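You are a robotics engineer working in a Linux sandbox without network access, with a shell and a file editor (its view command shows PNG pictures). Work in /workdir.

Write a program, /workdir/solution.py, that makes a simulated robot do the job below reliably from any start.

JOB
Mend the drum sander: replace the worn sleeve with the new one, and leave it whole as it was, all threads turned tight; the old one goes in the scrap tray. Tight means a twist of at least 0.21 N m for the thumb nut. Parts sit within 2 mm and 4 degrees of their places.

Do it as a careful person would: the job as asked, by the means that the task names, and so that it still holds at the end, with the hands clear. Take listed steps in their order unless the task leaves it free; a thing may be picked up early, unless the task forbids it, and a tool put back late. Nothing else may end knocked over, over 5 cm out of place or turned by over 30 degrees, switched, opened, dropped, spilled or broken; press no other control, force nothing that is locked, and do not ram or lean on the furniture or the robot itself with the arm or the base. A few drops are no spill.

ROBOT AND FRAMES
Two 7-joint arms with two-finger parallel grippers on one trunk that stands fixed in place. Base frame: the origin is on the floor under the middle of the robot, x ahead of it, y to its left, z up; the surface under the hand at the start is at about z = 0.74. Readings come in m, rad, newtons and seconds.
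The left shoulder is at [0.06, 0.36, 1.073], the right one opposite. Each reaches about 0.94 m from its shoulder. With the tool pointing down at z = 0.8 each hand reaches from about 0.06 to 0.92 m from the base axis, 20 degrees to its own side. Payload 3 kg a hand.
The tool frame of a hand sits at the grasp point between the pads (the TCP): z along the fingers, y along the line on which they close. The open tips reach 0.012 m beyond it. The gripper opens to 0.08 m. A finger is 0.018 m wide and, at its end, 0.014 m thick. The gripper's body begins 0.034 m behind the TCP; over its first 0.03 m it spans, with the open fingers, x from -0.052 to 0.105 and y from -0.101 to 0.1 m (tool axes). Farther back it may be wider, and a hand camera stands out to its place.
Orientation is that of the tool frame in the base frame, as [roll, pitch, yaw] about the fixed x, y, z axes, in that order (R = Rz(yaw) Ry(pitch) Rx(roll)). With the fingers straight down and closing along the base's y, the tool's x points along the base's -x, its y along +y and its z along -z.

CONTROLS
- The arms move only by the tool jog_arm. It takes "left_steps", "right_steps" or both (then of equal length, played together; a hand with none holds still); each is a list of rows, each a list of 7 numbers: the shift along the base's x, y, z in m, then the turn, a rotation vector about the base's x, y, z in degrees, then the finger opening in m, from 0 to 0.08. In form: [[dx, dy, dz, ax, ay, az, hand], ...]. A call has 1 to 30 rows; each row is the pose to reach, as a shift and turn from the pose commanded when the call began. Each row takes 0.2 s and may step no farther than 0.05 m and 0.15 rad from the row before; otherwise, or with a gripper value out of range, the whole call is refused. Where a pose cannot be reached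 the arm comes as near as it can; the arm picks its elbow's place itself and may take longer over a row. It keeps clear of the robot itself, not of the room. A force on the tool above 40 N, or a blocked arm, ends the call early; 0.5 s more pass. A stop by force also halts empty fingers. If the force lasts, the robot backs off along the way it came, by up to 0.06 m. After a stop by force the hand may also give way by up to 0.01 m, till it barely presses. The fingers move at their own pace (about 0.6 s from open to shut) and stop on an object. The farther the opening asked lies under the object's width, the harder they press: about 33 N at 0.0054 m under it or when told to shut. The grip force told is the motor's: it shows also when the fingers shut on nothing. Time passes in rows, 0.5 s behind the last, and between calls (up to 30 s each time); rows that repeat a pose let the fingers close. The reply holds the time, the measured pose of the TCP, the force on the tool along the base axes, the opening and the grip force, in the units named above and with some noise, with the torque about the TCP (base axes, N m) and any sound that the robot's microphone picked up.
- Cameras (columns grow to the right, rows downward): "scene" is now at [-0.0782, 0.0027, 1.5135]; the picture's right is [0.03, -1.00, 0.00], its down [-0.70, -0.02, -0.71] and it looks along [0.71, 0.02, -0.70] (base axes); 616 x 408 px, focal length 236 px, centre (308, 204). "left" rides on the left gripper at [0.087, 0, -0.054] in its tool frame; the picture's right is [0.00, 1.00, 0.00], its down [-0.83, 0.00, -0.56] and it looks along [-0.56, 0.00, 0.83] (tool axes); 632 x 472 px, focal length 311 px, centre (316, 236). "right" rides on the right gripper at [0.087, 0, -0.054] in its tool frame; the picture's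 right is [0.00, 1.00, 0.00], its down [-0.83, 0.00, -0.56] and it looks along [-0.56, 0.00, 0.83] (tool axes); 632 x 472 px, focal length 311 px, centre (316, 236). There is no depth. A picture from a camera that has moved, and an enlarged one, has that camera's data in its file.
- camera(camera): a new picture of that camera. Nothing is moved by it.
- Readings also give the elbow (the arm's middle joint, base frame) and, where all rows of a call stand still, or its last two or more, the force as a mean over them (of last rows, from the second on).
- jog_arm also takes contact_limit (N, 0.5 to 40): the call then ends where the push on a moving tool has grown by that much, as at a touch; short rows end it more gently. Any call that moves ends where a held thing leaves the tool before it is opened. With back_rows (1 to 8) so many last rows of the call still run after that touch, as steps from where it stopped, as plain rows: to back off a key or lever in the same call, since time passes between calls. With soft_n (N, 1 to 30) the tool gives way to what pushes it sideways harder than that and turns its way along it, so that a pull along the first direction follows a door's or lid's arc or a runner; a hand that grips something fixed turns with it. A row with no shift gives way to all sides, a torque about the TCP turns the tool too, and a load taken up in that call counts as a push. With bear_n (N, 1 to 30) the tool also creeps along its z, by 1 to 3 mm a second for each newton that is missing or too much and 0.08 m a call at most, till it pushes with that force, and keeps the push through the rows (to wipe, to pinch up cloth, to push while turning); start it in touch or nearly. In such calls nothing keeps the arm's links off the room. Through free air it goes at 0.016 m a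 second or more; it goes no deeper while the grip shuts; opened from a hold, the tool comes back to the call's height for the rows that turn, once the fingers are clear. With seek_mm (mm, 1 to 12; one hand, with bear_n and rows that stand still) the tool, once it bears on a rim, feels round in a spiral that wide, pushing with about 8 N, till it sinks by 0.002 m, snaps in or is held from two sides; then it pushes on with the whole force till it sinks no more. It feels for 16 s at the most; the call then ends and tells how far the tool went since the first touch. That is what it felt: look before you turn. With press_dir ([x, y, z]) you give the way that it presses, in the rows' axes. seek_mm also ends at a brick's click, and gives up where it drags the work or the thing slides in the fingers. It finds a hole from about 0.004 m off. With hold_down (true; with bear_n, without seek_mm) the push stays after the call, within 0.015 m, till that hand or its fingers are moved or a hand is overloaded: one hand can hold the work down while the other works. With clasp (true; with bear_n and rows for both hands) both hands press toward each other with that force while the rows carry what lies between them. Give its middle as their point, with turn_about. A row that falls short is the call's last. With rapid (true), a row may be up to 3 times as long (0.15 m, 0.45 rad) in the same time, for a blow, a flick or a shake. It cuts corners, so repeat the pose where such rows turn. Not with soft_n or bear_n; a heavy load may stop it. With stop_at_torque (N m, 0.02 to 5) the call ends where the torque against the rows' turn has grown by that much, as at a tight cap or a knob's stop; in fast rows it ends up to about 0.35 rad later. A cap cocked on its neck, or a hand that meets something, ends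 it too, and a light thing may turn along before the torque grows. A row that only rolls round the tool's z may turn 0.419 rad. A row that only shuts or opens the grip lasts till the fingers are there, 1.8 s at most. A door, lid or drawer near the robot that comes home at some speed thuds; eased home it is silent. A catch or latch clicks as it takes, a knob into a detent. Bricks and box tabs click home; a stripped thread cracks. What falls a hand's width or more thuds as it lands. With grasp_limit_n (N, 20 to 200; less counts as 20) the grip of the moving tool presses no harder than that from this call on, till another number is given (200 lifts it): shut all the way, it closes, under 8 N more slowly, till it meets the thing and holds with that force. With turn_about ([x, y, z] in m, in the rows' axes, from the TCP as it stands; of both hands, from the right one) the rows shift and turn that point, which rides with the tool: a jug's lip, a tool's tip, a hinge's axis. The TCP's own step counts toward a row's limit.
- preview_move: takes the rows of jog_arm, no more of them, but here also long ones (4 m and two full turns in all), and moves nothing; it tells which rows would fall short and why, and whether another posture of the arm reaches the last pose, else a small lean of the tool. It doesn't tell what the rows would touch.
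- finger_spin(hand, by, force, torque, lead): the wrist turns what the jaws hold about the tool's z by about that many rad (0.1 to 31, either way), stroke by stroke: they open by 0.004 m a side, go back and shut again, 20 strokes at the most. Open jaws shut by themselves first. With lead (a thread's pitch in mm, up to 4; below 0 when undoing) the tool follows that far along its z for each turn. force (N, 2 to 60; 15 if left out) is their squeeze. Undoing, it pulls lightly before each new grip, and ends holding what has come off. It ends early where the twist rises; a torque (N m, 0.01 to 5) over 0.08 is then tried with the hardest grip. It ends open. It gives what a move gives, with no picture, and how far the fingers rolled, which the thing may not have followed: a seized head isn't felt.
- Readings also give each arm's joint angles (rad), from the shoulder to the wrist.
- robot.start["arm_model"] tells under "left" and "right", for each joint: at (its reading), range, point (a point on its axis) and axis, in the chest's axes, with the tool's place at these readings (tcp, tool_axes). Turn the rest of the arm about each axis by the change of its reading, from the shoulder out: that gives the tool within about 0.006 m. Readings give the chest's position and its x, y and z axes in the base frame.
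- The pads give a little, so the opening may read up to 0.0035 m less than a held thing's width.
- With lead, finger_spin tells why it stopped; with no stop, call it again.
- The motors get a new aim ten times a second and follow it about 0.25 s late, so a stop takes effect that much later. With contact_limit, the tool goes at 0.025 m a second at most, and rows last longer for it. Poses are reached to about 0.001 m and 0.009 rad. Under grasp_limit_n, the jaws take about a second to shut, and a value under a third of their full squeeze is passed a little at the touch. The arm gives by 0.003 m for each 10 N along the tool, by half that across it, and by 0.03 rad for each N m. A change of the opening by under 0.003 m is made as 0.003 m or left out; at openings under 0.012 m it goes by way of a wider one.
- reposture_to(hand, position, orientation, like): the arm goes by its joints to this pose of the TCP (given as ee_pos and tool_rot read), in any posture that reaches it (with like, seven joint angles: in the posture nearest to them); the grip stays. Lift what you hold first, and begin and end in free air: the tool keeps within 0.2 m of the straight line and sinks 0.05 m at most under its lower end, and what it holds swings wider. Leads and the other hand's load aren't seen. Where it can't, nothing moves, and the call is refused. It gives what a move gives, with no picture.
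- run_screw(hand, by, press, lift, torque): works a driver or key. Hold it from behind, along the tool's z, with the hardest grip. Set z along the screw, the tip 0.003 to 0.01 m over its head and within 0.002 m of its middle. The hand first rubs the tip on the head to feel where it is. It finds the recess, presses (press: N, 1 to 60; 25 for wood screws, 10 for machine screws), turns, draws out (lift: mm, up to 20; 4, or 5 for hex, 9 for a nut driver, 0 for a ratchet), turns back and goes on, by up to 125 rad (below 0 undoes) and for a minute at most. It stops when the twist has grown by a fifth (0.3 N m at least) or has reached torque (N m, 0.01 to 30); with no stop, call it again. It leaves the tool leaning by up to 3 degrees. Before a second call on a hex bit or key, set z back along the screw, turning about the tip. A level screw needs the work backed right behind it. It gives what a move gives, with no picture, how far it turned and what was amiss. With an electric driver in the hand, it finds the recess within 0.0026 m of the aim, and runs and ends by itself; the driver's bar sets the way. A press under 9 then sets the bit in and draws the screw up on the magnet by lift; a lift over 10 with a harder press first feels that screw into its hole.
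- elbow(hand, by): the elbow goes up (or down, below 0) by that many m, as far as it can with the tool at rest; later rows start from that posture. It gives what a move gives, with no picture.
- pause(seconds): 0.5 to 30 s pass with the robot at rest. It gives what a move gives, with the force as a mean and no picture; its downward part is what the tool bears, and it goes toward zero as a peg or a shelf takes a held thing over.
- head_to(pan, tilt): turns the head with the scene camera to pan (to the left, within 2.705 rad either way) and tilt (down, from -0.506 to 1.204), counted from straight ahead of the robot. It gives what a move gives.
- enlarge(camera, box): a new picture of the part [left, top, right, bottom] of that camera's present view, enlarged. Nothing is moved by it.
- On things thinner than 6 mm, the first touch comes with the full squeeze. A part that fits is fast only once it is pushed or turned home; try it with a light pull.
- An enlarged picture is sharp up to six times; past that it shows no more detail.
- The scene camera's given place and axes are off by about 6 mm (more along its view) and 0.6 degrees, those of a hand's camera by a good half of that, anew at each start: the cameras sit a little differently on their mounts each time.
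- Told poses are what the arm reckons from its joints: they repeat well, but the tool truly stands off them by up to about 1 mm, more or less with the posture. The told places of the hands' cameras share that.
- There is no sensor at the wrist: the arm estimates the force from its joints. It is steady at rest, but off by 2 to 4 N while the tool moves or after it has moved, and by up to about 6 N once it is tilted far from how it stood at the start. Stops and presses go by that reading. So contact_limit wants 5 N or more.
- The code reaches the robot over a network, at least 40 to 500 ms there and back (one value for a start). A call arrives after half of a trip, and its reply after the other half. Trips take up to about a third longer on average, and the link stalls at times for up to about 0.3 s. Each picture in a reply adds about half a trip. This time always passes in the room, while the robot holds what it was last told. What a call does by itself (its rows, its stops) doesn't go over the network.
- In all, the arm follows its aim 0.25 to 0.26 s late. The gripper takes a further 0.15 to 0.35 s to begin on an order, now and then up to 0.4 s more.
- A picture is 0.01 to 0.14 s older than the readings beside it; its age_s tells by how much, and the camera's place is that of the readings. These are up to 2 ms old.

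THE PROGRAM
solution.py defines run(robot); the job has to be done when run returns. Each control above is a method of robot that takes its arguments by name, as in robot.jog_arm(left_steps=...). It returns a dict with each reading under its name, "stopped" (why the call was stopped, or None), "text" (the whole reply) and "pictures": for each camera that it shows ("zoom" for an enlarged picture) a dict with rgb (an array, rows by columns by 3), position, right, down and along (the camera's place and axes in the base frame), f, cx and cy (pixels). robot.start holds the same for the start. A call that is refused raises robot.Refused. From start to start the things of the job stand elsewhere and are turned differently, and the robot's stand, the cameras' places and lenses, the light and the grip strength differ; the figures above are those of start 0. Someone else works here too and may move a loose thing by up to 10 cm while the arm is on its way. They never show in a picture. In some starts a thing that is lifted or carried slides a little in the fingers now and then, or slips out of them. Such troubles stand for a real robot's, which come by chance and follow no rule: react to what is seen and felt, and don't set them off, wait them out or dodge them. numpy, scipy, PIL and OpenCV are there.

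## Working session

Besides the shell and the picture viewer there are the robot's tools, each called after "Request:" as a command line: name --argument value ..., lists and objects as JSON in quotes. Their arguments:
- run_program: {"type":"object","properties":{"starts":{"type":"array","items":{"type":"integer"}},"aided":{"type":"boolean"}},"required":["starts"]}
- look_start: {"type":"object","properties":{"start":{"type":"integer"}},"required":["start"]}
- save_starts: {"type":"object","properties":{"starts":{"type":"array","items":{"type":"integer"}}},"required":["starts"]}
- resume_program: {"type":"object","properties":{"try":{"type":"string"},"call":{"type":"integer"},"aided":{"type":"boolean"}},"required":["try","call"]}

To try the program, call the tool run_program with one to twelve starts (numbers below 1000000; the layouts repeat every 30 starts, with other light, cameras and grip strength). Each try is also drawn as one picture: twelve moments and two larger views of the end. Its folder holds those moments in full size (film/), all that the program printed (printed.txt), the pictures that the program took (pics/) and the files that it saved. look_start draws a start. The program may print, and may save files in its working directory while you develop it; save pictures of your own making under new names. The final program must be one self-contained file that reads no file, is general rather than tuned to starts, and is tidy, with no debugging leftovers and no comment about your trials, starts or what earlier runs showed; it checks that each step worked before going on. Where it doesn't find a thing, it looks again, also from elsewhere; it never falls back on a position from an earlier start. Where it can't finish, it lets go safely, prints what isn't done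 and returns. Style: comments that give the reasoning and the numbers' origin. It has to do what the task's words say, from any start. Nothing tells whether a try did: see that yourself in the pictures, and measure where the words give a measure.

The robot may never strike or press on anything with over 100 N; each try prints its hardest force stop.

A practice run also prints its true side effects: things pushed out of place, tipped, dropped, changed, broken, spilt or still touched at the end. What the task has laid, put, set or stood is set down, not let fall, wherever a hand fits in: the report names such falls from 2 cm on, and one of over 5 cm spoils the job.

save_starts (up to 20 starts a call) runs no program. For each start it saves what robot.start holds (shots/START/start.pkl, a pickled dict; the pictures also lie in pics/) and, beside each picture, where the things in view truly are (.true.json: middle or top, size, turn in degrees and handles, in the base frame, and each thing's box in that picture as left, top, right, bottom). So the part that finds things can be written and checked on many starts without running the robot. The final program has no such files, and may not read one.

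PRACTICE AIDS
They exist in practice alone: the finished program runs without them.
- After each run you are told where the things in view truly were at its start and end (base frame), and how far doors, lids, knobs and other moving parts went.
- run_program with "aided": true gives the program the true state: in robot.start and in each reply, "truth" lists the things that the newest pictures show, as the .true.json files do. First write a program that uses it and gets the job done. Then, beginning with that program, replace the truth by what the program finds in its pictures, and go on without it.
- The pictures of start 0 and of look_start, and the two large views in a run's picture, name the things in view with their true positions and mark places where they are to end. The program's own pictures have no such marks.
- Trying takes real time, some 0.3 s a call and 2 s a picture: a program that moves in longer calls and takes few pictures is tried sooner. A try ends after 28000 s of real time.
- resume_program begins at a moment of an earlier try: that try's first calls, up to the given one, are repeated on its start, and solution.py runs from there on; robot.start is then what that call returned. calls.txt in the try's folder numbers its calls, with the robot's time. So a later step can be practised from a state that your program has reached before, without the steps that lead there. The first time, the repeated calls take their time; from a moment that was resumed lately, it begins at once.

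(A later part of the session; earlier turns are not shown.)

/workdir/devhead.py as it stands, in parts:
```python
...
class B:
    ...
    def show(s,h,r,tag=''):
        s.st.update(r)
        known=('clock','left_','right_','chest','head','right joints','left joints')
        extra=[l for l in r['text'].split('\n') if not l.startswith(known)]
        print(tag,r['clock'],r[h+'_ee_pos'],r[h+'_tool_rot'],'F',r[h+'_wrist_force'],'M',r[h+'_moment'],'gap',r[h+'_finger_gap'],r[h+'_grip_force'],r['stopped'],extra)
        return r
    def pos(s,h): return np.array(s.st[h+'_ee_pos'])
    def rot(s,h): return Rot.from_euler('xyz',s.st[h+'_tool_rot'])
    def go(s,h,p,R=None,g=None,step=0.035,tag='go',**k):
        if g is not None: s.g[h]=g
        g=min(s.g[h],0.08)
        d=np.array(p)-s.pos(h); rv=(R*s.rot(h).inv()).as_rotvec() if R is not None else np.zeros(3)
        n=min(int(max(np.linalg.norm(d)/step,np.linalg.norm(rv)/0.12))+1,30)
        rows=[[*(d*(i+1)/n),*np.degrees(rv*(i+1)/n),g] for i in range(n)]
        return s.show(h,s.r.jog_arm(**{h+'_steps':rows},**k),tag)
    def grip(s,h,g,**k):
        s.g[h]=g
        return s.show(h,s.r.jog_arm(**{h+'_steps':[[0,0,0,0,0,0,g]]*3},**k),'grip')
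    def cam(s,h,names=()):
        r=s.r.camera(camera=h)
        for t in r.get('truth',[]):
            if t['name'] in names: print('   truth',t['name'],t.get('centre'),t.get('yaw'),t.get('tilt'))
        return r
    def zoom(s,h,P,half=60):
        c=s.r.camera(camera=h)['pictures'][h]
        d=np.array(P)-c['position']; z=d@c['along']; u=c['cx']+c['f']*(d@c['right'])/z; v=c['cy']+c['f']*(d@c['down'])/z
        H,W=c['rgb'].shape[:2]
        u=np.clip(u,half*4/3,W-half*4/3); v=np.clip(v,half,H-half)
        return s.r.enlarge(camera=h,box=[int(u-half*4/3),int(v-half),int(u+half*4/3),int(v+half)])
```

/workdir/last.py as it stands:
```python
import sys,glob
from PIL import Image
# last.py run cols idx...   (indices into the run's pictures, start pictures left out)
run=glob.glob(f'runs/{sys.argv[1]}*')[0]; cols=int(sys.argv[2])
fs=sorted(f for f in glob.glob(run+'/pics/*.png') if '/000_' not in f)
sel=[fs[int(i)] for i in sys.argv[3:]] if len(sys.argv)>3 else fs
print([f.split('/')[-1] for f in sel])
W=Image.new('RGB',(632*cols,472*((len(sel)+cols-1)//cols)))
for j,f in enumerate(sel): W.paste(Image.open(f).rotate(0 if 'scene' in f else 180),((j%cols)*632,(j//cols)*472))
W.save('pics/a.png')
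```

View /workdir/pics/a.png

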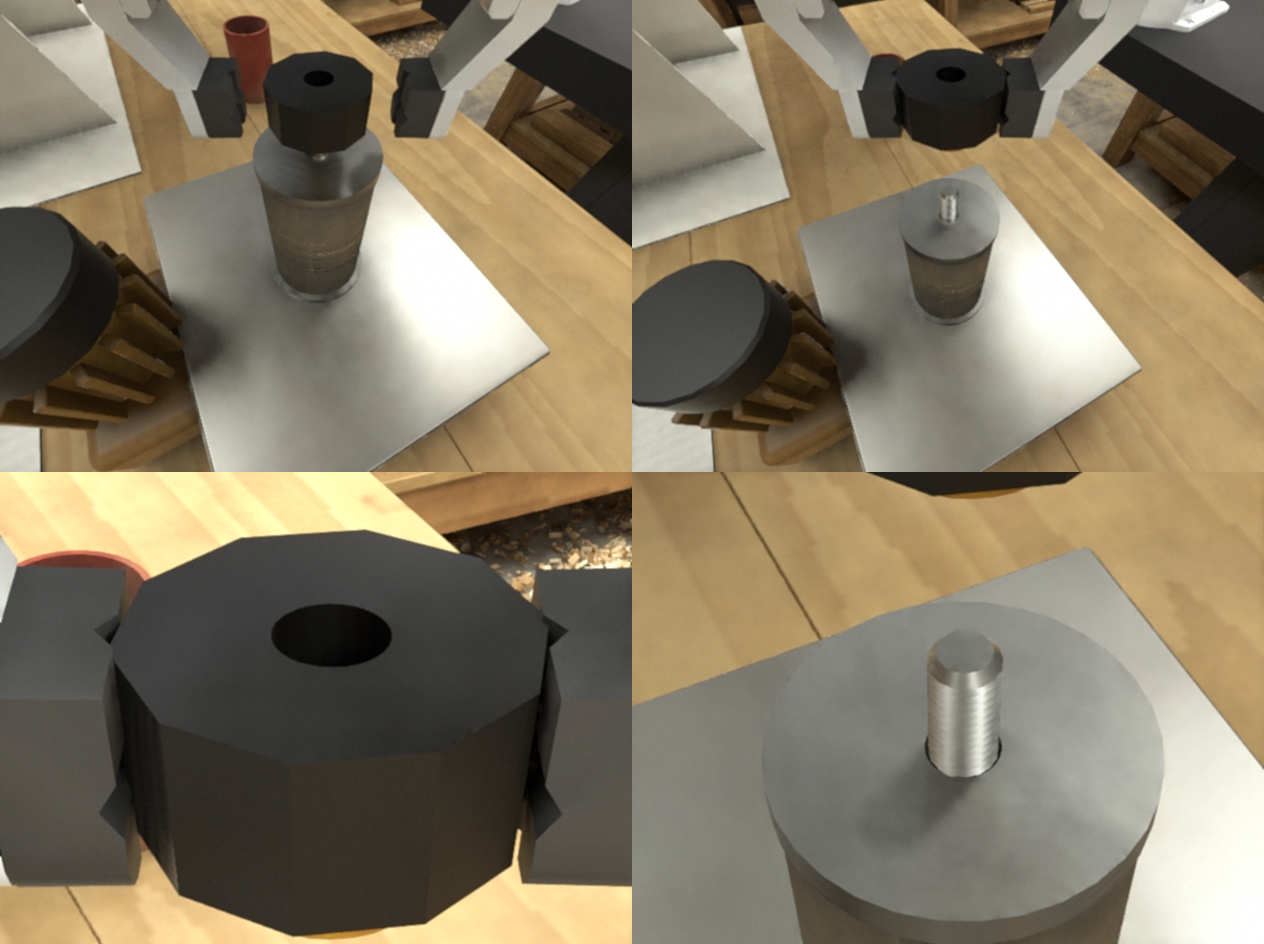

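```bash
cd /workdir; tail -3 runs/006_start0/calls.txt; cat devhead.py > solution.py; cat >> solution.py <<'EOF'
def run(robot):
    b=B(robot);h='right'
    b.show(h,robot.pause(seconds=0.5),'p')
    b.g[h]=0
    n=np.array([0.65,-0.005,0])
    P=lambda xy,z:np.array([xy[0],xy[1],z])
    pn=n+[-0.16,0.04,0]; pw=n+[-0.16,-0.05,0]
    b.go(h,P(pn,0.93),D)
    b.go(h,P(pn,0.765),D)
    b.go(h,P(pn,0.745),D,step=0.002,contact_limit=6)
    b.cam(h,['thumb nut'])
    b.grip(h,0.06)
    b.go(h,P(pn,0.80),D)
    b.cam(h,['thumb nut'])
    b.go(h,P(pw,0.80),D)
    b.go(h,P(pw,0.76),D)
    b.go(h,P(pw,0.745),D,step=0.001,contact_limit=6,tag='touch bench')
    b.go(h,P(pw,0.93),D)
    b.go(h,P(n,0.93),D)
    b.go(h,P(n,0.8785),D,step=0.01)
    b.zoom(h,P(n,0.87),70)
    b.grip(h,0.0,grasp_limit_n=25)
    b.go(h,P(n,0.915),D,step=0.004,contact_limit=10)
    b.cam(h,['clamp washer','worn sleeve'])
    b.zoom(h,b.pos(h)-[0,0,0.009],70)
    b.go(h,P(pw,0.915),D)
    b.go(h,P(pw,0.762),D)
    b.go(h,P(pw,0.745),D,step=0.002,contact_limit=6)
    b.grip(h,0.06)
    b.go(h,P(pw,0.80),D)
    b.cam(h,['clamp washer','worn sleeve'])
    b.go(h,P(pw,0.92),D,g=0.07)
    s=np.array([0.597,-0.259,0])
    b.go(h,P(s,0.92),D)
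    h='left'
    b.go(h,P(n,0.93),D,g=0.06)
    b.zoom(h,P(n,0.87),70)
    b.go(h,P(n,0.859),D,step=0.01)
    b.grip(h,0.0,grasp_limit_n=25)
    b.go(h,P(n,0.875),D,step=0.002,contact_limit=35)
    b.go(h,P(n,0.90),D,step=0.004,contact_limit=35)
    b.cam(h,['drum sander','worn sleeve'])
    b.go(h,P(n,0.965),D,step=0.004,contact_limit=35)
    b.cam(h,['drum sander','worn sleeve'])
    t=[0.62,0.265]
    b.go(h,P([0.60,0.17],0.965),D)
    b.go(h,P(t,0.86),D)
    b.go(h,P(t,0.82),D)
    b.go(h,P(t,0.80),D,step=0.002,contact_limit=6)
    b.grip(h,0.07)
    b.go(h,P(t,0.90),D)
    b.cam(h,['worn sleeve'])
    h='right'
    b.go(h,P(n,0.93),D)
    b.zoom(h,P(n,0.85),90)
    b.go(h,P(s,0.92),D)
    b.go(h,P(s,0.84),D)
    b.cam(h)
    b.go(h,P(s,0.803),D,step=0.01)
    b.grip(h,0.0,grasp_limit_n=25)
    b.go(h,P(s,0.965),D)
    b.go(h,P(n,0.965),D)
    b.cam(h,['new sleeve'])
    b.go(h,P(n,0.94),D,step=0.005,contact_limit=8)
    b.go(h,P(n,0.92),D,step=0.002,contact_limit=8)
    b.cam(h,['new sleeve'])
EOF
```

```text
25 211.9 s enlarge
26 212.3 s camera
27 212.7 s enlarge
```

Request:
resume_program --try "runs/006_start0" --call 27 --aided true

```text
start 0: the program ran to its end; ended at 279 s after 60 calls; force stops 2, the hardest at 51 N; side effects: none; picture: runs/007_start0/film.png
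truly, at the start (base frame, m): new sleeve middle [0.597, -0.259, 0.775], turned 171.0 degrees; clamp washer middle [0.65, -0.005, 0.868], turned -90.0 degrees; thumb nut middle [0.65, -0.005, 0.881], turned -90.0 degrees; worn sleeve middle [0.65, -0.005, 0.831], turned -90.0 degrees; scrap tray top [0.62, 0.265, 0.744], turned -90.0 degrees; mailer leaflet middle [0.833, -0.395, 0.873], turned 90.0 degrees; scrap tray middle [0.62, 0.265, 0.755], turned -90.0 degrees; sander leaflet middle [0.84, 0.393, 0.873], turned -92.0 degrees
truly, at the end (base frame, m): new sleeve middle [0.597, -0.259, 0.775], turned 171.0 degrees; clamp washer middle [0.65, -0.005, 0.868], turned -90.0 degrees; thumb nut middle [0.599, 0.006, 0.802], turned 2.0 degrees; worn sleeve middle [0.65, -0.005, 0.831], turned -90.0 degrees; scrap tray top [0.62, 0.265, 0.744], turned -90.0 degrees; drum sander middle [0.677, -0.005, 0.813], turned -90.0 degrees; scrap tray middle [0.62, 0.265, 0.755], turned -90.0 degrees; sander leaflet middle [0.84, 0.393, 0.873], turned -92.0 degrees; white mailer tuck flap middle [0.847, 0.025, 0.741], turned to -0.0 degrees (shut 90.0, open 0.0); white mailer left lid wing middle [0.926, -0.077, 0.741], turned to 0.0 degrees (shut 90.0, open 0.0); white mailer lid middle [0.928, 0.025, 0.741], turned to -0.0 degrees (shut 90.0, open 0.0); white mailer right lid wing middle [0.926, 0.128, 0.741], turned to 0.0 degrees (shut 90.0, open 0.0); white mailer back wall middle [1.012, 0.025, 0.741], turned to -0.0 degrees (shut 90.0, open 0.0); white mailer left back ear middle [1.014, -0.089, 0.741], turned to 0.0 degrees (shut 90.0, open 0.0); white mailer right back ear middle [1.014, 0.14, 0.741], turned to 0.0 degrees (shut 90.0, open 0.0); mailer leaflet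 middle [0.833, -0.395, 0.873], turned 90.0 degrees
truly, parts that move: white mailer tuck flap turns from 90 (shut) to 0 (open) degrees: -0 at the start, -0 to -0 on the way, -0 at the end; white mailer lid turns from 90 (shut) to 0 (open) degrees: -0 at the start, -0 to -0 on the way, -0 at the end; white mailer left lid wing turns from 90 (shut) to 0 (open) degrees: 0 at the start, 0 to 0 on the way, 0 at the end; white mailer right lid wing turns from 90 (shut) to 0 (open) degrees: 0 at the start, 0 to 0 on the way, 0 at the end; white mailer back wall turns from 90 (shut) to 0 (open) degrees: -0 at the start, -0 to -0 on the way, -0 at the end; white mailer left back ear turns from 90 (shut) to 0 (open) degrees: 0 at the start, 0 to 0 on the way, 0 at the end; white mailer right back ear turns from 90 (shut) to 0 (open) degrees: 0 at the start, 0 to 0 on the way, 0 at the end
er); short by 0.004 m and 0.122 rad)', 'stops so far: 2, the hardest at 51 N']
go 268.6 [0.6113, -0.0179, 0.9112] [-3.112, 0.0, 1.719] F [-0.4, -0.8, 0.5] M [0.1, -0.11, 0.15] gap 0.0703 0.1 None ['right hand out of reach, approached as far as the arm can: row 1 (row 1: joint 7 at its end (1 is at the shoulder); short by 0.02 m and 0.122 rad)', 'stops so far: 2, the hardest at 51 N']
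go 269.5 [0.6113, -0.0179, 0.9112] [-3.112, 0.0, 1.719] F [-0.3, -0.8, 0.5] M [0.11, -0.1, 0.14] gap 0.0703 0.0 None ['right hand out of reach, approached as far as the arm can: row 1 (row 1: joint 7 at its end (1 is at the shoulder); short by 0.021 m and 0.122 rad)', 'stops so far: 2, the hardest at 51 N']
go 270.9 [0.6113, -0.0204, 0.9102] [-3.112, 0.0, 1.719] F [-0.6, -1.0, 0.8] M [0.25, -0.02, 0.2] gap 0.0703 0.1 None ['right hand out of reach, approached as far as the arm can: row 1 (row 1: joint 7 at its end (1 is at the shoulder); short by 0.007 m and 0.052 rad)', 'stops so far: 2, the hardest at 51 N']
grip 274.3 [0.6113, -0.0203, 0.9101] [-3.112, 0.0, 1.719] F [-0.3, -0.8, 0.8] M [0.21, 0.03, 0.19] gap 0.0002 0.1 None ['stops so far: 2, the hardest at 51 N']
go 275.2 [0.6113, -0.0203, 0.9101] [-3.112, 0.0, 1.719] F [-0.4, -1.0, 0.9] M [0.23, 0.02, 0.19] gap 0.0002 0.0 None ['right hand out of reach, approached as far as the arm can: row 1 (row 1: joint 7 at its end (1 is at the shoulder); short by 0.02 m and 0.122 rad)', 'stops so far: 2, the hardest at 51 N']
go 276.2 [0.6113, -0.0203, 0.9101] [-3.112, 0.0, 1.719] F [-0.4, -0.9, 0.8] M [0.23, 0.03, 0.2] gap 0.0002 0.1 None ['right hand out of reach, approached as far as the arm can: row 1 (row 1: joint 7 at its end (1 is at the shoulder); short by 0.006 m and 0.122 rad)', 'stops so far: 2, the hardest at 51 N']
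   truth new sleeve [0.597, -0.259, 0.775] 171.0 0
go 277.5 [0.6113, -0.0203, 0.9101] [-3.112, 0.0, 1.719] F [-0.3, -0.9, 0.8] M [0.23, 0.04, 0.19] gap 0.0002 0.0 None ['right hand out of reach, approached as far as the arm can: row 1 (row 1: joint 7 at its end (1 is at the shoulder); short by 0.004 m and 0.122 rad)', 'stops so far: 2, the hardest at 51 N']
go 278.5 [0.6113, -0.0203, 0.9101] [-3.112, 0.0, 1.719] F [-0.4, -0.9, 0.8] M [0.23, 0.03, 0.18] gap 0.0002 0.1 None ['right hand out of reach, approached as far as the arm can: row 1 (row 1: joint 7 at its end (1 is at the shoulder); short by 0.002 m and 0.07 rad)', 'stops so far: 2, the hardest at 51 N']
   truth new sleeve [0.597, -0.259, 0.775] 171.0 0
```

```bash
cd /workdir; python last.py 007 3 >/dev/null; ls runs/007*/pics/*.png | wc -l
```

```text
19
```

```bash
cd /workdir; python - <<'EOF'
s=open('devhead.py').read()
old="rv=(R*s.rot(h).inv()).as_rotvec() if R is not None else np.zeros(3)\n"
new=old+"""        if R is not None:
            q=s.st[h+'_joint angles']; sg=1 if h=='left' else -1
            j7=q[6]+sg*rv[2]
            if not -3.5<j7<1.9:
                mid=Rot.from_rotvec([0,0,-np.sign(rv[2])*2.0])*s.rot(h)
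                s.go(h,s.pos(h),mid,tag='unwind'); return s.go(h,p,R,g,step,tag,**k)
"""
open('devhead.py','w').write(s.replace(old,new))
t=open('solution.py').read()
open('solution.py','w').write(t.replace(old,new))
EOF
```

```text
(no output)
```

Request:
resume_program --try "runs/006_start0" --call 27 --aided true

```text
start 0: the program ran to its end; ended at 312 s after 61 calls; force stops 0; side effects: drum sleeve is still touched; picture: runs/008_start0/film.png
truly, at the start (base frame, m): new sleeve middle [0.597, -0.259, 0.775], turned 171.0 degrees; clamp washer middle [0.65, -0.005, 0.868], turned -90.0 degrees; thumb nut middle [0.65, -0.005, 0.881], turned -90.0 degrees; worn sleeve middle [0.65, -0.005, 0.831], turned -90.0 degrees; scrap tray top [0.62, 0.265, 0.744], turned -90.0 degrees; mailer leaflet middle [0.833, -0.395, 0.873], turned 90.0 degrees; scrap tray middle [0.62, 0.265, 0.755], turned -90.0 degrees; sander leaflet middle [0.84, 0.393, 0.873], turned -92.0 degrees
truly, at the end (base frame, m): new sleeve middle [0.65, -0.005, 0.892], turned 170.0 degrees; clamp washer middle [0.491, -0.053, 0.742], turned -90.0 degrees; thumb nut middle [0.49, 0.036, 0.75], turned 81.0 degrees; worn sleeve middle [0.619, 0.265, 0.779], turned -90.0 degrees; scrap tray top [0.62, 0.265, 0.744], turned -90.0 degrees; drum sander middle [0.677, -0.005, 0.813], turned -90.0 degrees; scrap tray middle [0.62, 0.265, 0.755], turned -90.0 degrees; sander leaflet middle [0.84, 0.393, 0.873], turned -92.0 degrees; white mailer tuck flap middle [0.847, 0.025, 0.741], turned to -0.0 degrees (shut 90.0, open 0.0); white mailer lid middle [0.928, 0.025, 0.741], turned to -0.0 degrees (shut 90.0, open 0.0); white mailer left lid wing middle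 [0.926, -0.077, 0.741], turned to 0.0 degrees (shut 90.0, open 0.0); white mailer right lid wing middle [0.926, 0.128, 0.741], turned to 0.0 degrees (shut 90.0, open 0.0); white mailer back wall middle [1.012, 0.025, 0.741], turned to -0.0 degrees (shut 90.0, open 0.0); white mailer left back ear middle [1.014, -0.089, 0.741], turned to 0.0 degrees (shut 90.0, open 0.0); white mailer right back ear middle [1.014, 0.14, 0.741], turned to 0.0 degrees (shut 90.0, open 0.0); mailer leaflet middle [0.833, -0.395, 0.873], turned 90.0 degrees
truly, parts that move: white mailer tuck flap turns from 90 (shut) to 0 (open) degrees: -0 at the start, -0 to -0 on the way, -0 at the end; white mailer lid turns from 90 (shut) to 0 (open) degrees: -0 at the start, -0 to -0 on the way, -0 at the end; white mailer left lid wing turns from 90 (shut) to 0 (open) degrees: 0 at the start, 0 to 0 on the way, 0 at the end; white mailer right lid wing turns from 90 (shut) to 0 (open) degrees: 0 at the start, 0 to 0 on the way, 0 at the end; white mailer back wall turns from 90 (shut) to 0 (open) degrees: -0 at the start, -0 to -0 on the way, -0 at the end; white mailer left back ear turns from 90 (shut) to 0 (open) degrees: 0 at the start, 0 to 0 on the way, 0 at the end; white mailer right back ear turns from 90 (shut) to 0 (open) degrees: 0 at the start, 0 to 0 on the way, 0 at the end
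055, 0.9646] [-3.142, 0.005, -3.138] F [0.4, -1.7, 0.5] M [0.29, 0.04, -0.06] gap 0.0432 18.9 None []
   truth worn sleeve [0.65, -0.006, 0.935] -90.0 0
   truth drum sander [0.677, -0.005, 0.813] -90.0 0
go 282.4 [0.5995, 0.1707, 0.9651] [-3.141, 0.0, 3.137] F [-0.7, -1.5, 0.0] M [0.29, 0.01, 0.07] gap 0.0432 18.7 None []
go 284.2 [0.6209, 0.2648, 0.8604] [-3.14, -0.002, -3.14] F [-0.8, -1.8, 1.2] M [0.32, 0.06, 0.15] gap 0.0432 18.9 None []
go 285.3 [0.6202, 0.2647, 0.8194] [-3.14, -0.002, -3.14] F [-1.5, -1.5, 1.6] M [0.18, -0.09, 0.01] gap 0.0432 19.3 None []
go 287.6 [0.6199, 0.2643, 0.8084] [-3.14, -0.002, -3.14] F [-1.4, -1.8, 0.5] M [0.42, -0.11, 0.1] gap 0.0432 19.4 stopped in row 8 (left hand): the force on the tool changed by as much as was asked; the commanded pose now lies on the row's line, as far along as the tool got ["stopped in row 8 (left hand): the force on the tool changed by as much as was asked; the commanded pose now lies on the row's line, as far along as the tool got"]
grip 289.4 [0.62, 0.2654, 0.8083] [-3.14, -0.002, -3.14] F [-1.4, -2.0, 0.7] M [0.54, -0.08, 0.15] gap 0.0701 0.1 None []
go 290.9 [0.6193, 0.2645, 0.9] [3.136, 0.005, 3.138] F [-0.5, -0.5, 1.4] M [0.24, -0.06, 0.03] gap 0.0701 0.1 None []
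   truth worn sleeve [0.619, 0.265, 0.779] -90.0 0
go 293.6 [0.6501, -0.0052, 0.9304] [3.142, -0.003, -3.138] F [-0.1, -2.1, -0.8] M [0.46, -0.11, 0.04] gap 0.0701 0.0 None []
go 296.7 [0.5972, -0.2596, 0.9193] [3.138, -0.002, 3.136] F [-0.2, 0.2, -0.1] M [0.13, 0.01, -0.07] gap 0.0701 0.1 None []
go 298.1 [0.5971, -0.2579, 0.8407] [3.14, 0.007, -3.138] F [0.2, -0.2, 1.1] M [0.1, 0.01, 0.03] gap 0.0701 0.0 None []
go 300.1 [0.5965, -0.2591, 0.8024] [-3.136, -0.002, 3.14] F [-0.7, -1.7, 0.8] M [0.18, 0.05, 0.06] gap 0.0701 0.0 None []
grip 302.4 [0.5966, -0.2591, 0.8028] [-3.136, -0.002, 3.14] F [-0.7, -1.5, 0.9] M [0.15, 0.07, 0.02] gap 0.0427 22.7 None []
go 304.2 [0.5966, -0.2599, 0.9652] [-3.138, -0.004, 3.14] F [0.1, 0.3, -0.5] M [0.2, 0.11, -0.1] gap 0.0427 22.9 None []
go 306.6 [0.6507, -0.0046, 0.9643] [-3.142, 0.005, 3.14] F [-0.1, -0.6, -0.1] M [0.07, 0.01, 0.0] gap 0.0427 23.1 None []
   truth new sleeve [0.65, -0.003, 0.937] 170.0 1
go 308.7 [0.6499, -0.0045, 0.9404] [3.14, 0.005, 3.14] F [0.0, 0.4, 0.3] M [0.09, 0.06, 0.12] gap 0.0427 22.8 None []
go 311.6 [0.6502, -0.0058, 0.9198] [3.142, -0.005, -3.134] F [-0.4, -2.7, 0.2] M [0.14, 0.09, 0.25] gap 0.0427 23.0 None []
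   truth new sleeve [0.65, -0.005, 0.892] 170.0 0
```

```bash
cd /workdir; ls runs/008*/pics/*.png | wc -l; head -48 runs/008*/printed.txt | cut -c1-260
```

```text
19
p 214.1 [0.6492, -0.0057, 0.9286] [-3.133, -0.004, 1.099] F [-1.0, -0.6, -1.3] M [0.15, 0.08, -0.24] gap 0.0307 31.9 None []
unwind 218.3 [0.6499, -0.0056, 0.9284] [-3.135, -0.005, -0.893] F [0.2, -0.1, -0.4] M [0.13, 0.14, -0.02] gap 0.0307 31.9 None []
go 222.8 [0.4904, 0.035, 0.93] [-3.138, 0.004, 3.136] F [-0.2, -1.4, 0.2] M [0.32, 0.0, 0.0] gap 0.0307 32.1 None []
go 224.6 [0.4895, 0.0351, 0.7655] [3.14, 0.002, 3.136] F [-0.9, -0.7, -0.6] M [0.19, -0.11, 0.06] gap 0.0307 32.4 None []
go 227.0 [0.4899, 0.0349, 0.7551] [-3.142, 0.0, -3.138] F [-0.8, 0.4, 0.2] M [0.24, -0.02, 0.14] gap 0.0307 32.3 stopped in row 8 (right hand): the force on the tool changed by as much as was asked; the commanded pose now lies on the row's line, as far along a
   truth thumb nut [0.49, 0.036, 0.75] 81.0 0
grip 229.1 [0.4899, 0.0349, 0.7551] [-3.142, 0.0, -3.138] F [-0.6, 0.4, 0.3] M [0.23, -0.02, 0.14] gap 0.0598 0.0 None []
go 230.3 [0.4893, 0.0348, 0.8002] [3.14, 0.0, -3.138] F [-0.3, -1.3, -1.8] M [0.19, 0.1, 0.0] gap 0.0598 0.1 None []
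   truth thumb nut [0.49, 0.036, 0.75] 81.0 0
go 232.2 [0.4897, -0.055, 0.7998] [3.14, -0.002, 3.136] F [0.0, 0.1, 0.9] M [0.19, 0.1, 0.06] gap 0.0598 0.2 None []
go 233.3 [0.4906, -0.0545, 0.7596] [-3.14, -0.003, -3.138] F [0.3, 0.3, 0.9] M [0.1, 0.13, 0.08] gap 0.0598 0.0 None []
touch bench 236.3 [0.4902, -0.0545, 0.7526] [-3.14, -0.003, -3.138] F [0.2, -0.3, 0.0] M [0.18, 0.11, 0.19] gap 0.0598 0.1 stopped in row 11 (right hand): the force on the tool changed by as much as was asked; the commanded pose now lies on the row's line, as 
go 238.2 [0.4896, -0.0549, 0.9305] [3.141, 0.004, 3.136] F [0.4, 0.4, -0.7] M [0.12, 0.08, -0.16] gap 0.0598 0.1 None []
go 240.0 [0.6508, -0.0048, 0.9294] [-3.14, 0.0, 3.138] F [-2.0, -1.5, 0.5] M [0.23, -0.23, 0.04] gap 0.0598 0.2 None []
go 241.9 [0.6492, -0.006, 0.8786] [-3.14, -0.002, -3.14] F [-0.6, -0.9, 1.7] M [0.17, -0.02, 0.04] gap 0.0598 0.0 None []
grip 244.9 [0.6492, -0.0059, 0.8789] [-3.14, -0.002, -3.14] F [-0.5, -0.7, 1.5] M [0.16, 0.02, 0.05] gap 0.0451 22.1 None []
go 247.7 [0.6504, -0.0048, 0.9139] [-3.14, -0.002, -3.14] F [-0.7, -1.8, -0.9] M [0.35, -0.07, -0.02] gap 0.0451 22.3 None []
   truth clamp washer [0.651, -0.004, 0.904] -90.0 0
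   truth worn sleeve [0.65, -0.005, 0.831] -90.0 0
go 250.7 [0.4896, -0.055, 0.916] [3.14, 0.004, -3.14] F [0.5, -0.5, -1.4] M [0.27, 0.06, 0.09] gap 0.0451 21.8 None []
go 252.6 [0.4904, -0.0544, 0.7613] [-3.142, -0.002, -3.14] F [0.1, 0.3, -0.3] M [0.07, 0.03, 0.01] gap 0.0451 22.3 None []
go 254.8 [0.4905, -0.0547, 0.7528] [-3.142, -0.002, -3.14] F [-0.4, -0.1, 0.9] M [0.09, 0.0, 0.09] gap 0.0451 22.2 stopped in row 7 (right hand): the force on the tool changed by as much as was asked; the commanded pose now lies on the row's line, as far along
grip 256.6 [0.4905, -0.0547, 0.7528] [-3.142, -0.003, -3.14] F [-0.6, -0.2, 1.0] M [0.1, -0.01, 0.09] gap 0.0602 0.1 None []
go 257.7 [0.4898, -0.0561, 0.8004] [3.142, 0.005, 3.135] F [-0.5, -1.0, -0.3] M [0.22, -0.07, -0.18] gap 0.0602 0.0 None []
   truth clamp washer [0.491, -0.053, 0.742] -90.0 0
   truth worn sleeve [0.65, -0.005, 0.831] -90.0 0
go 259.8 [0.4891, -0.0541, 0.9193] [3.138, -0.003, -3.138] F [-0.2, 0.1, -0.4] M [0.1, 0.01, 0.02] gap 0.0701 0.0 None []
go 261.9 [0.5977, -0.2593, 0.9203] [3.136, -0.003, -3.138] F [-0.4, 0.1, -0.3] M [0.18, -0.09, -0.02] gap 0.0701 0.1 None []
go 265.3 [0.6502, -0.0056, 0.9298] [3.142, -0.003, 3.141] F [-1.8, 0.4, -0.4] M [0.1, -0.16, -0.06] gap 0.06 0.1 None []
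go 268.5 [0.6502, -0.0047, 0.8585] [-3.141, 0.005, 3.14] F [-1.9, -1.3, 1.3] M [0.35, -0.23, 0.1] gap 0.06 0.1 None []
grip 270.6 [0.6501, -0.005, 0.8586] [-3.14, 0.005, 3.14] F [-1.8, -1.2, 1.6] M [0.32, -0.26, 0.1] gap 0.0444 22.7 None []
go 273.2 [0.6499, -0.0047, 0.8749] [3.138, -0.002, 3.14] F [-0.6, -2.6, -0.4] M [0.32, -0.12, -0.04] gap 0.0432 19.1 None []
go 275.4 [0.65, -0.0045, 0.9007] [3.141, -0.004, -3.138] F [-1.2, -1.2, 0.0] M [0.21, -0.14, -0.05] gap 0.0432 18.9 None []
   truth worn sleeve [0.649, -0.005, 0.872] -90.0 0
   truth drum sander [0.677, -0.005, 0.813] -90.0 0
go 279.9 [0.6498, -0.0055, 0.9646] [-3.142, 0.005, -3.138] F [0.4, -1.7, 0.5] M [0.29, 0.04, -0.06] gap 0.0432 18.9 None []
   truth worn sleeve [0.65, -0.006, 0.935] -90.0 0
   truth drum sander [0.677, -0.005, 0.813] -90.0 0
go 282.4 [0.5995, 0.1707, 0.9651] [-3.141, 0.0, 3.137] F [-0.7, -1.5, 0.0] M [0.29, 0.01, 0.07] gap 0.0432 18.7 None []
go 284.2 [0.6209, 0.2648, 0.8604] [-3.14, -0.002, -3.14] F [-0.8, -1.8, 1.2] M [0.32, 0.06, 0.15] gap 0.0432 18.9 None []
go 285.3 [0.6202, 0.2647, 0.8194] [-3.14, -0.002, -3.14] F [-1.5, -1.5, 1.6] M [0.18, -0.09, 0.01] gap 0.0432 19.3 None []
go 287.6 [0.6199, 0.2643, 0.8084] [-3.14, -0.002, -3.14] F [-1.4, -1.8, 0.5] M [0.42, -0.11, 0.1] gap 0.0432 19.4 stopped in row 8 (left hand): the force on the tool changed by as much as was asked; the commanded pose now lies on the row's line, as far along a
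grip 289.4 [0.62, 0.2654, 0.8083] [-3.14, -0.002, -3.14] F [-1.4, -2.0, 0.7] M [0.54, -0.08, 0.15] gap 0.0701 0.1 None []
go 290.9 [0.6193, 0.2645, 0.9] [3.136, 0.005, 3.138] F [-0.5, -0.5, 1.4] M [0.24, -0.06, 0.03] gap 0.0701 0.1 None []
   truth worn sleeve [0.619, 0.265, 0.779] -90.0 0
go 293.6 [0.6501, -0.0052, 0.9304] [3.142, -0.003, -3.138] F [-0.1, -2.1, -0.8] M [0.46, -0.11, 0.04] gap 0.0701 0.0 None []
go 296.7 [0.5972, -0.2596, 0.9193] [3.138, -0.002, 3.136] F [-0.2, 0.2, -0.1] M [0.13, 0.01, -0.07] gap 0.0701 0.1 None []
go 298.1 [0.5971, -0.2579, 0.8407] [3.14, 0.007, -3.138] F [0.2, -0.2, 1.1] M [0.1, 0.01, 0.03] gap 0.0701 0.0 None []
```

```bash
cd /workdir; python last.py 008 3 1 3 6 7 9 15 16 17 18; tail -1 runs/008*/calls.txt
```

```text
['044_right.png', '055_right.png', '060_right.png', '061_zoom.png', '072_left.png', '092_zoom.png', '096_right.png', '101_right.png', '104_right.png']
88 311.9 s camera
```

View /workdir/pics/a.png

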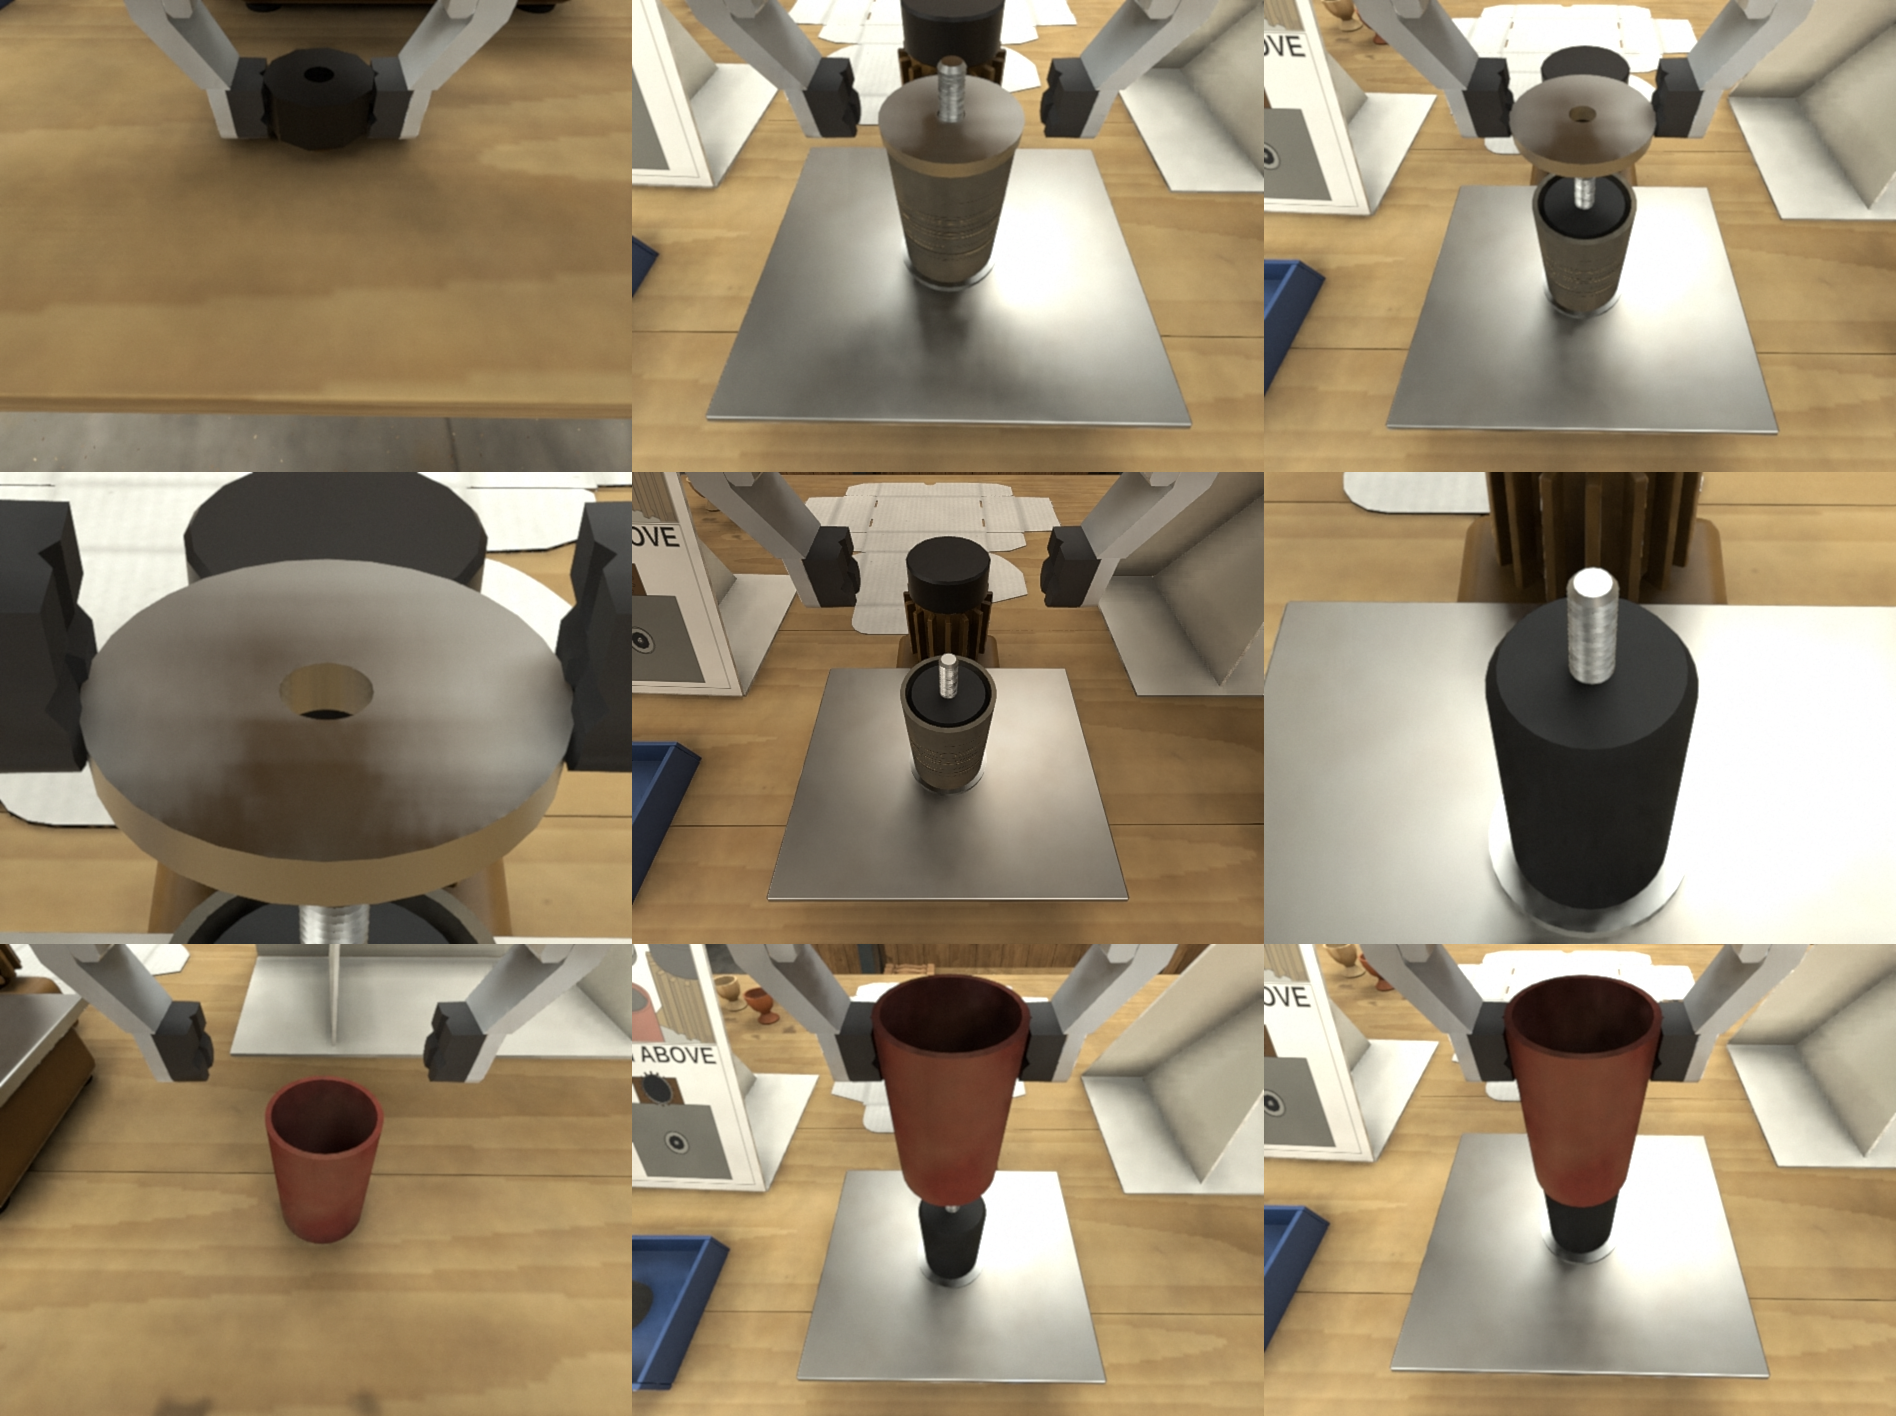

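```bash
cd /workdir; sed -i "s/r\['stopped'\],extra)/[e[:110] for e in extra])/" devhead.py; cat devhead.py > solution.py; cat >> solution.py <<'EOF'
def run(robot):
    b=B(robot);h='right'
    b.show(h,robot.pause(seconds=0.5),'p')
    b.g[h]=0
    n=np.array([0.65,-0.005,0])
    P=lambda xy,z:np.array([xy[0],xy[1],z])
    pn=[0.49,0.036]; pw=[0.491,-0.053]
    b.go(h,P(n,0.89),None,step=0.004,contact_limit=15)
    b.go(h,P(n,0.862),None,step=0.004,contact_limit=15)
    b.go(h,P(n,0.855),None,step=0.001,contact_limit=15)
    b.cam(h,['new sleeve'])
    b.grip(h,0.06)
    b.go(h,P(n,0.93),D)
    b.cam(h,['new sleeve'])
    b.go(h,P(pw,0.93),D)
    b.go(h,P(pw,0.77),D)
    for i in range(4): b.go(h,P(pw,0.77),D,tag='fine')
    for d in (0.0002,0.0002,0.0002,0.0002,-0.0004,-0.0004,-0.0004,0,0):
        b.show(h,robot.jog_arm(right_steps=[[d,0,0,0,0,0,0.06]]),f'step {d}')
    b.zoom(h,P(pw,0.743),70)
    b.go(h,P(pw,0.7532),None,step=0.004)
    b.grip(h,0.0,grasp_limit_n=25)
    b.go(h,P(pw,0.915),D)
    b.go(h,P(n,0.915),D)
    b.go(h,P(n,0.903),D)
    b.cam(h,['clamp washer'])
    b.go(h,P(n,0.875),None,step=0.002,contact_limit=8)
    b.cam(h,['clamp washer'])
    b.grip(h,0.06)
    b.go(h,P(n,0.93),D)
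    b.cam(h,['clamp washer'])
    b.go(h,P(pn,0.93),D)
    b.go(h,P(pn,0.79),D)
    b.zoom(h,P(pn,0.755),60)
    b.go(h,P(pn,0.757),D,step=0.01)
    b.grip(h,0.0,grasp_limit_n=25)
    b.go(h,P(pn,0.92),D)
    b.go(h,P(n,0.92),D)
    b.go(h,P(n,0.908),D)
    b.cam(h,['thumb nut'])
    b.go(h,P(n,0.885),None,step=0.001,contact_limit=6)
    b.cam(h,['thumb nut'])
    for i in range(6):
        r=b.show(h,robot.finger_spin(hand=h,by=31,force=20,lead=1.25,torque=0.35),'spin')
        print({k:v for k,v in r.items() if not k.startswith(('left','right','truth','text','chest'))})
        b.cam(h,['thumb nut'])
        if r['stopped']: break
EOF
```

```text
(no output)
```

Request:
resume_program --try "runs/008_start0" --call 88 --aided true

```text
start 0: the program ran to its end; ended at 401 s after 50 calls; force stops 0; side effects: none; picture: runs/009_start0/film.png
truly, at the start (base frame, m): new sleeve middle [0.597, -0.259, 0.775], turned 171.0 degrees; clamp washer middle [0.65, -0.005, 0.868], turned -90.0 degrees; thumb nut middle [0.65, -0.005, 0.881], turned -90.0 degrees; worn sleeve middle [0.65, -0.005, 0.831], turned -90.0 degrees; scrap tray top [0.62, 0.265, 0.744], turned -90.0 degrees; mailer leaflet middle [0.833, -0.395, 0.873], turned 90.0 degrees; scrap tray middle [0.62, 0.265, 0.755], turned -90.0 degrees; sander leaflet middle [0.84, 0.393, 0.873], turned -92.0 degrees
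truly, at the end (base frame, m): new sleeve middle [0.649, -0.004, 0.831], turned 169.0 degrees; clamp washer middle [0.65, -0.004, 0.868], turned -98.0 degrees; thumb nut middle [0.645, 0.042, 0.802], turned 9.0 degrees; worn sleeve middle [0.619, 0.265, 0.779], turned -90.0 degrees; scrap tray top [0.62, 0.265, 0.744], turned -90.0 degrees; drum sander middle [0.677, -0.005, 0.813], turned -90.0 degrees; scrap tray middle [0.62, 0.265, 0.755], turned -90.0 degrees; white mailer tuck flap middle [0.847, 0.025, 0.741], turned to -0.0 degrees (shut 90.0, open 0.0); sander leaflet middle [0.84, 0.393, 0.873], turned -92.0 degrees; white mailer lid middle [0.928, 0.025, 0.741], turned to -0.0 degrees (shut 90.0, open 0.0); white mailer left lid wing middle [0.926, -0.077, 0.741], turned to 0.0 degrees (shut 90.0, open 0.0); white mailer right lid wing middle [0.926, 0.128, 0.741], turned to 0.0 degrees (shut 90.0, open 0.0); white mailer back wall middle [1.012, 0.025, 0.741], turned to -0.0 degrees (shut 90.0, open 0.0); white mailer left back ear middle [1.014, -0.089, 0.741], turned to 0.0 degrees (shut 90.0, open 0.0); white mailer right back ear middle [1.014, 0.14, 0.741], turned to 0.0 degrees (shut 90.0, open 0.0); mailer leaflet middle [0.833, -0.395, 0.873], turned 90.0 degrees
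truly, parts that move: white mailer tuck flap turns from 90 (shut) to 0 (open) degrees: -0 at the start, -0 to -0 on the way, -0 at the end; white mailer lid turns from 90 (shut) to 0 (open) degrees: -0 at the start, -0 to -0 on the way, -0 at the end; white mailer left lid wing turns from 90 (shut) to 0 (open) degrees: 0 at the start, 0 to 0 on the way, 0 at the end; white mailer right lid wing turns from 90 (shut) to 0 (open) degrees: 0 at the start, 0 to 0 on the way, 0 at the end; white mailer back wall turns from 90 (shut) to 0 (open) degrees: -0 at the start, -0 to -0 on the way, -0 at the end; white mailer left back ear turns from 90 (shut) to 0 (open) degrees: 0 at the start, 0 to 0 on the way, 0 at the end; white mailer right back ear turns from 90 (shut) to 0 (open) degrees: 0 at the start, 0 to 0 on the way, 0 at the end
2, -0.007, -3.132] F [-0.5, -0.3, 1.2] M [0.13, 0.05, 0.1] gap 0.0446 22.6 []
go 350.4 [0.4914, -0.0536, 0.9154] [3.138, 0.0, 3.142] F [0.1, -1.0, -2.9] M [0.31, 0.08, 0.03] gap 0.0446 22.3 []
go 352.2 [0.6496, -0.0043, 0.9143] [3.14, 0.004, 3.141] F [-0.8, 0.0, -2.0] M [0.14, -0.03, -0.1] gap 0.0446 22.9 []
go 353.1 [0.6501, -0.0051, 0.9037] [-3.137, -0.003, 3.142] F [0.3, -0.2, -0.5] M [0.15, 0.12, 0.03] gap 0.0446 22.4 []
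   truth clamp washer [0.65, -0.004, 0.893] -98.0 1
go 357.3 [0.6505, -0.0054, 0.8776] [-3.134, -0.004, -3.14] F [0.7, -1.0, 2.2] M [0.28, 0.19, 0.21] gap 0.0446 22.9 []
   truth clamp washer [0.65, -0.004, 0.868] -98.0 0
grip 359.8 [0.6504, -0.0054, 0.8772] [-3.134, -0.004, 3.141] F [0.7, -0.8, 1.0] M [0.26, 0.17, 0.22] gap 0.0595 0.0 []
go 361.0 [0.6495, -0.0046, 0.9278] [3.14, 0.005, -3.14] F [0.1, -1.4, -0.5] M [0.19, 0.14, -0.08] gap 0.0595 0.2 []
   truth clamp washer [0.65, -0.004, 0.868] -98.0 0
go 363.2 [0.4899, 0.0357, 0.9301] [3.138, 0.005, 3.138] F [0.2, -1.0, -1.3] M [0.32, 0.04, 0.03] gap 0.0595 0.1 []
go 364.9 [0.4902, 0.0365, 0.7893] [-3.141, -0.009, 3.14] F [-0.9, -1.5, 0.6] M [0.31, -0.09, 0.08] gap 0.0595 0.1 []
go 367.2 [0.4902, 0.0361, 0.7575] [-3.141, -0.002, 3.14] F [0.6, -0.7, 0.5] M [0.27, 0.13, 0.07] gap 0.0595 0.1 []
grip 369.8 [0.49, 0.0358, 0.7574] [-3.141, -0.002, 3.14] F [0.7, -0.5, 0.4] M [0.28, 0.21, 0.07] gap 0.0305 23.1 []
go 371.6 [0.4898, 0.0363, 0.9203] [-3.141, -0.004, 3.14] F [-1.0, -0.7, -0.9] M [0.18, -0.06, 0.09] gap 0.0305 23.1 []
go 373.4 [0.6506, -0.006, 0.9198] [3.141, 0.005, -3.141] F [-1.7, -0.6, -1.4] M [0.23, -0.06, 0.0] gap 0.0305 22.5 []
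go 374.3 [0.6498, -0.0043, 0.9085] [3.142, 0.007, 3.14] F [-0.1, -1.6, -0.4] M [0.31, 0.07, 0.12] gap 0.0305 23.2 []
   truth thumb nut [0.649, -0.003, 0.901] 77.0 0
go 377.1 [0.6495, -0.004, 0.9039] [3.141, 0.005, 3.141] F [-0.4, -0.9, 0.6] M [0.33, 0.17, 0.25] gap 0.0305 23.1 ['stopped in row 8 (right hand): the force on the tool changed by as much as was asked; the commanded pose now l']
   truth thumb nut [0.649, -0.003, 0.897] 77.0 0
spin 400.5 [0.6503, -0.0049, 0.9015] [-3.138, 0.001, -1.574] F [-0.1, -0.4, 0.1] M [0.24, -0.06, 0.19] gap 0.0 12.4 ['heard: thud', 'fingers rolled: 1.571', 'strokes: 2', 'stopped: the grip shut on nothing']
{'stopped': 'the grip shut on nothing', 'clock': 400.5, 'head pan, tilt': [0.031, 0.778], 'heard': 'thud', 'fingers rolled': 1.571, 'strokes': 2, 'pictures': {}}
   truth thumb nut [0.645, 0.042, 0.802] 9.0 180
```

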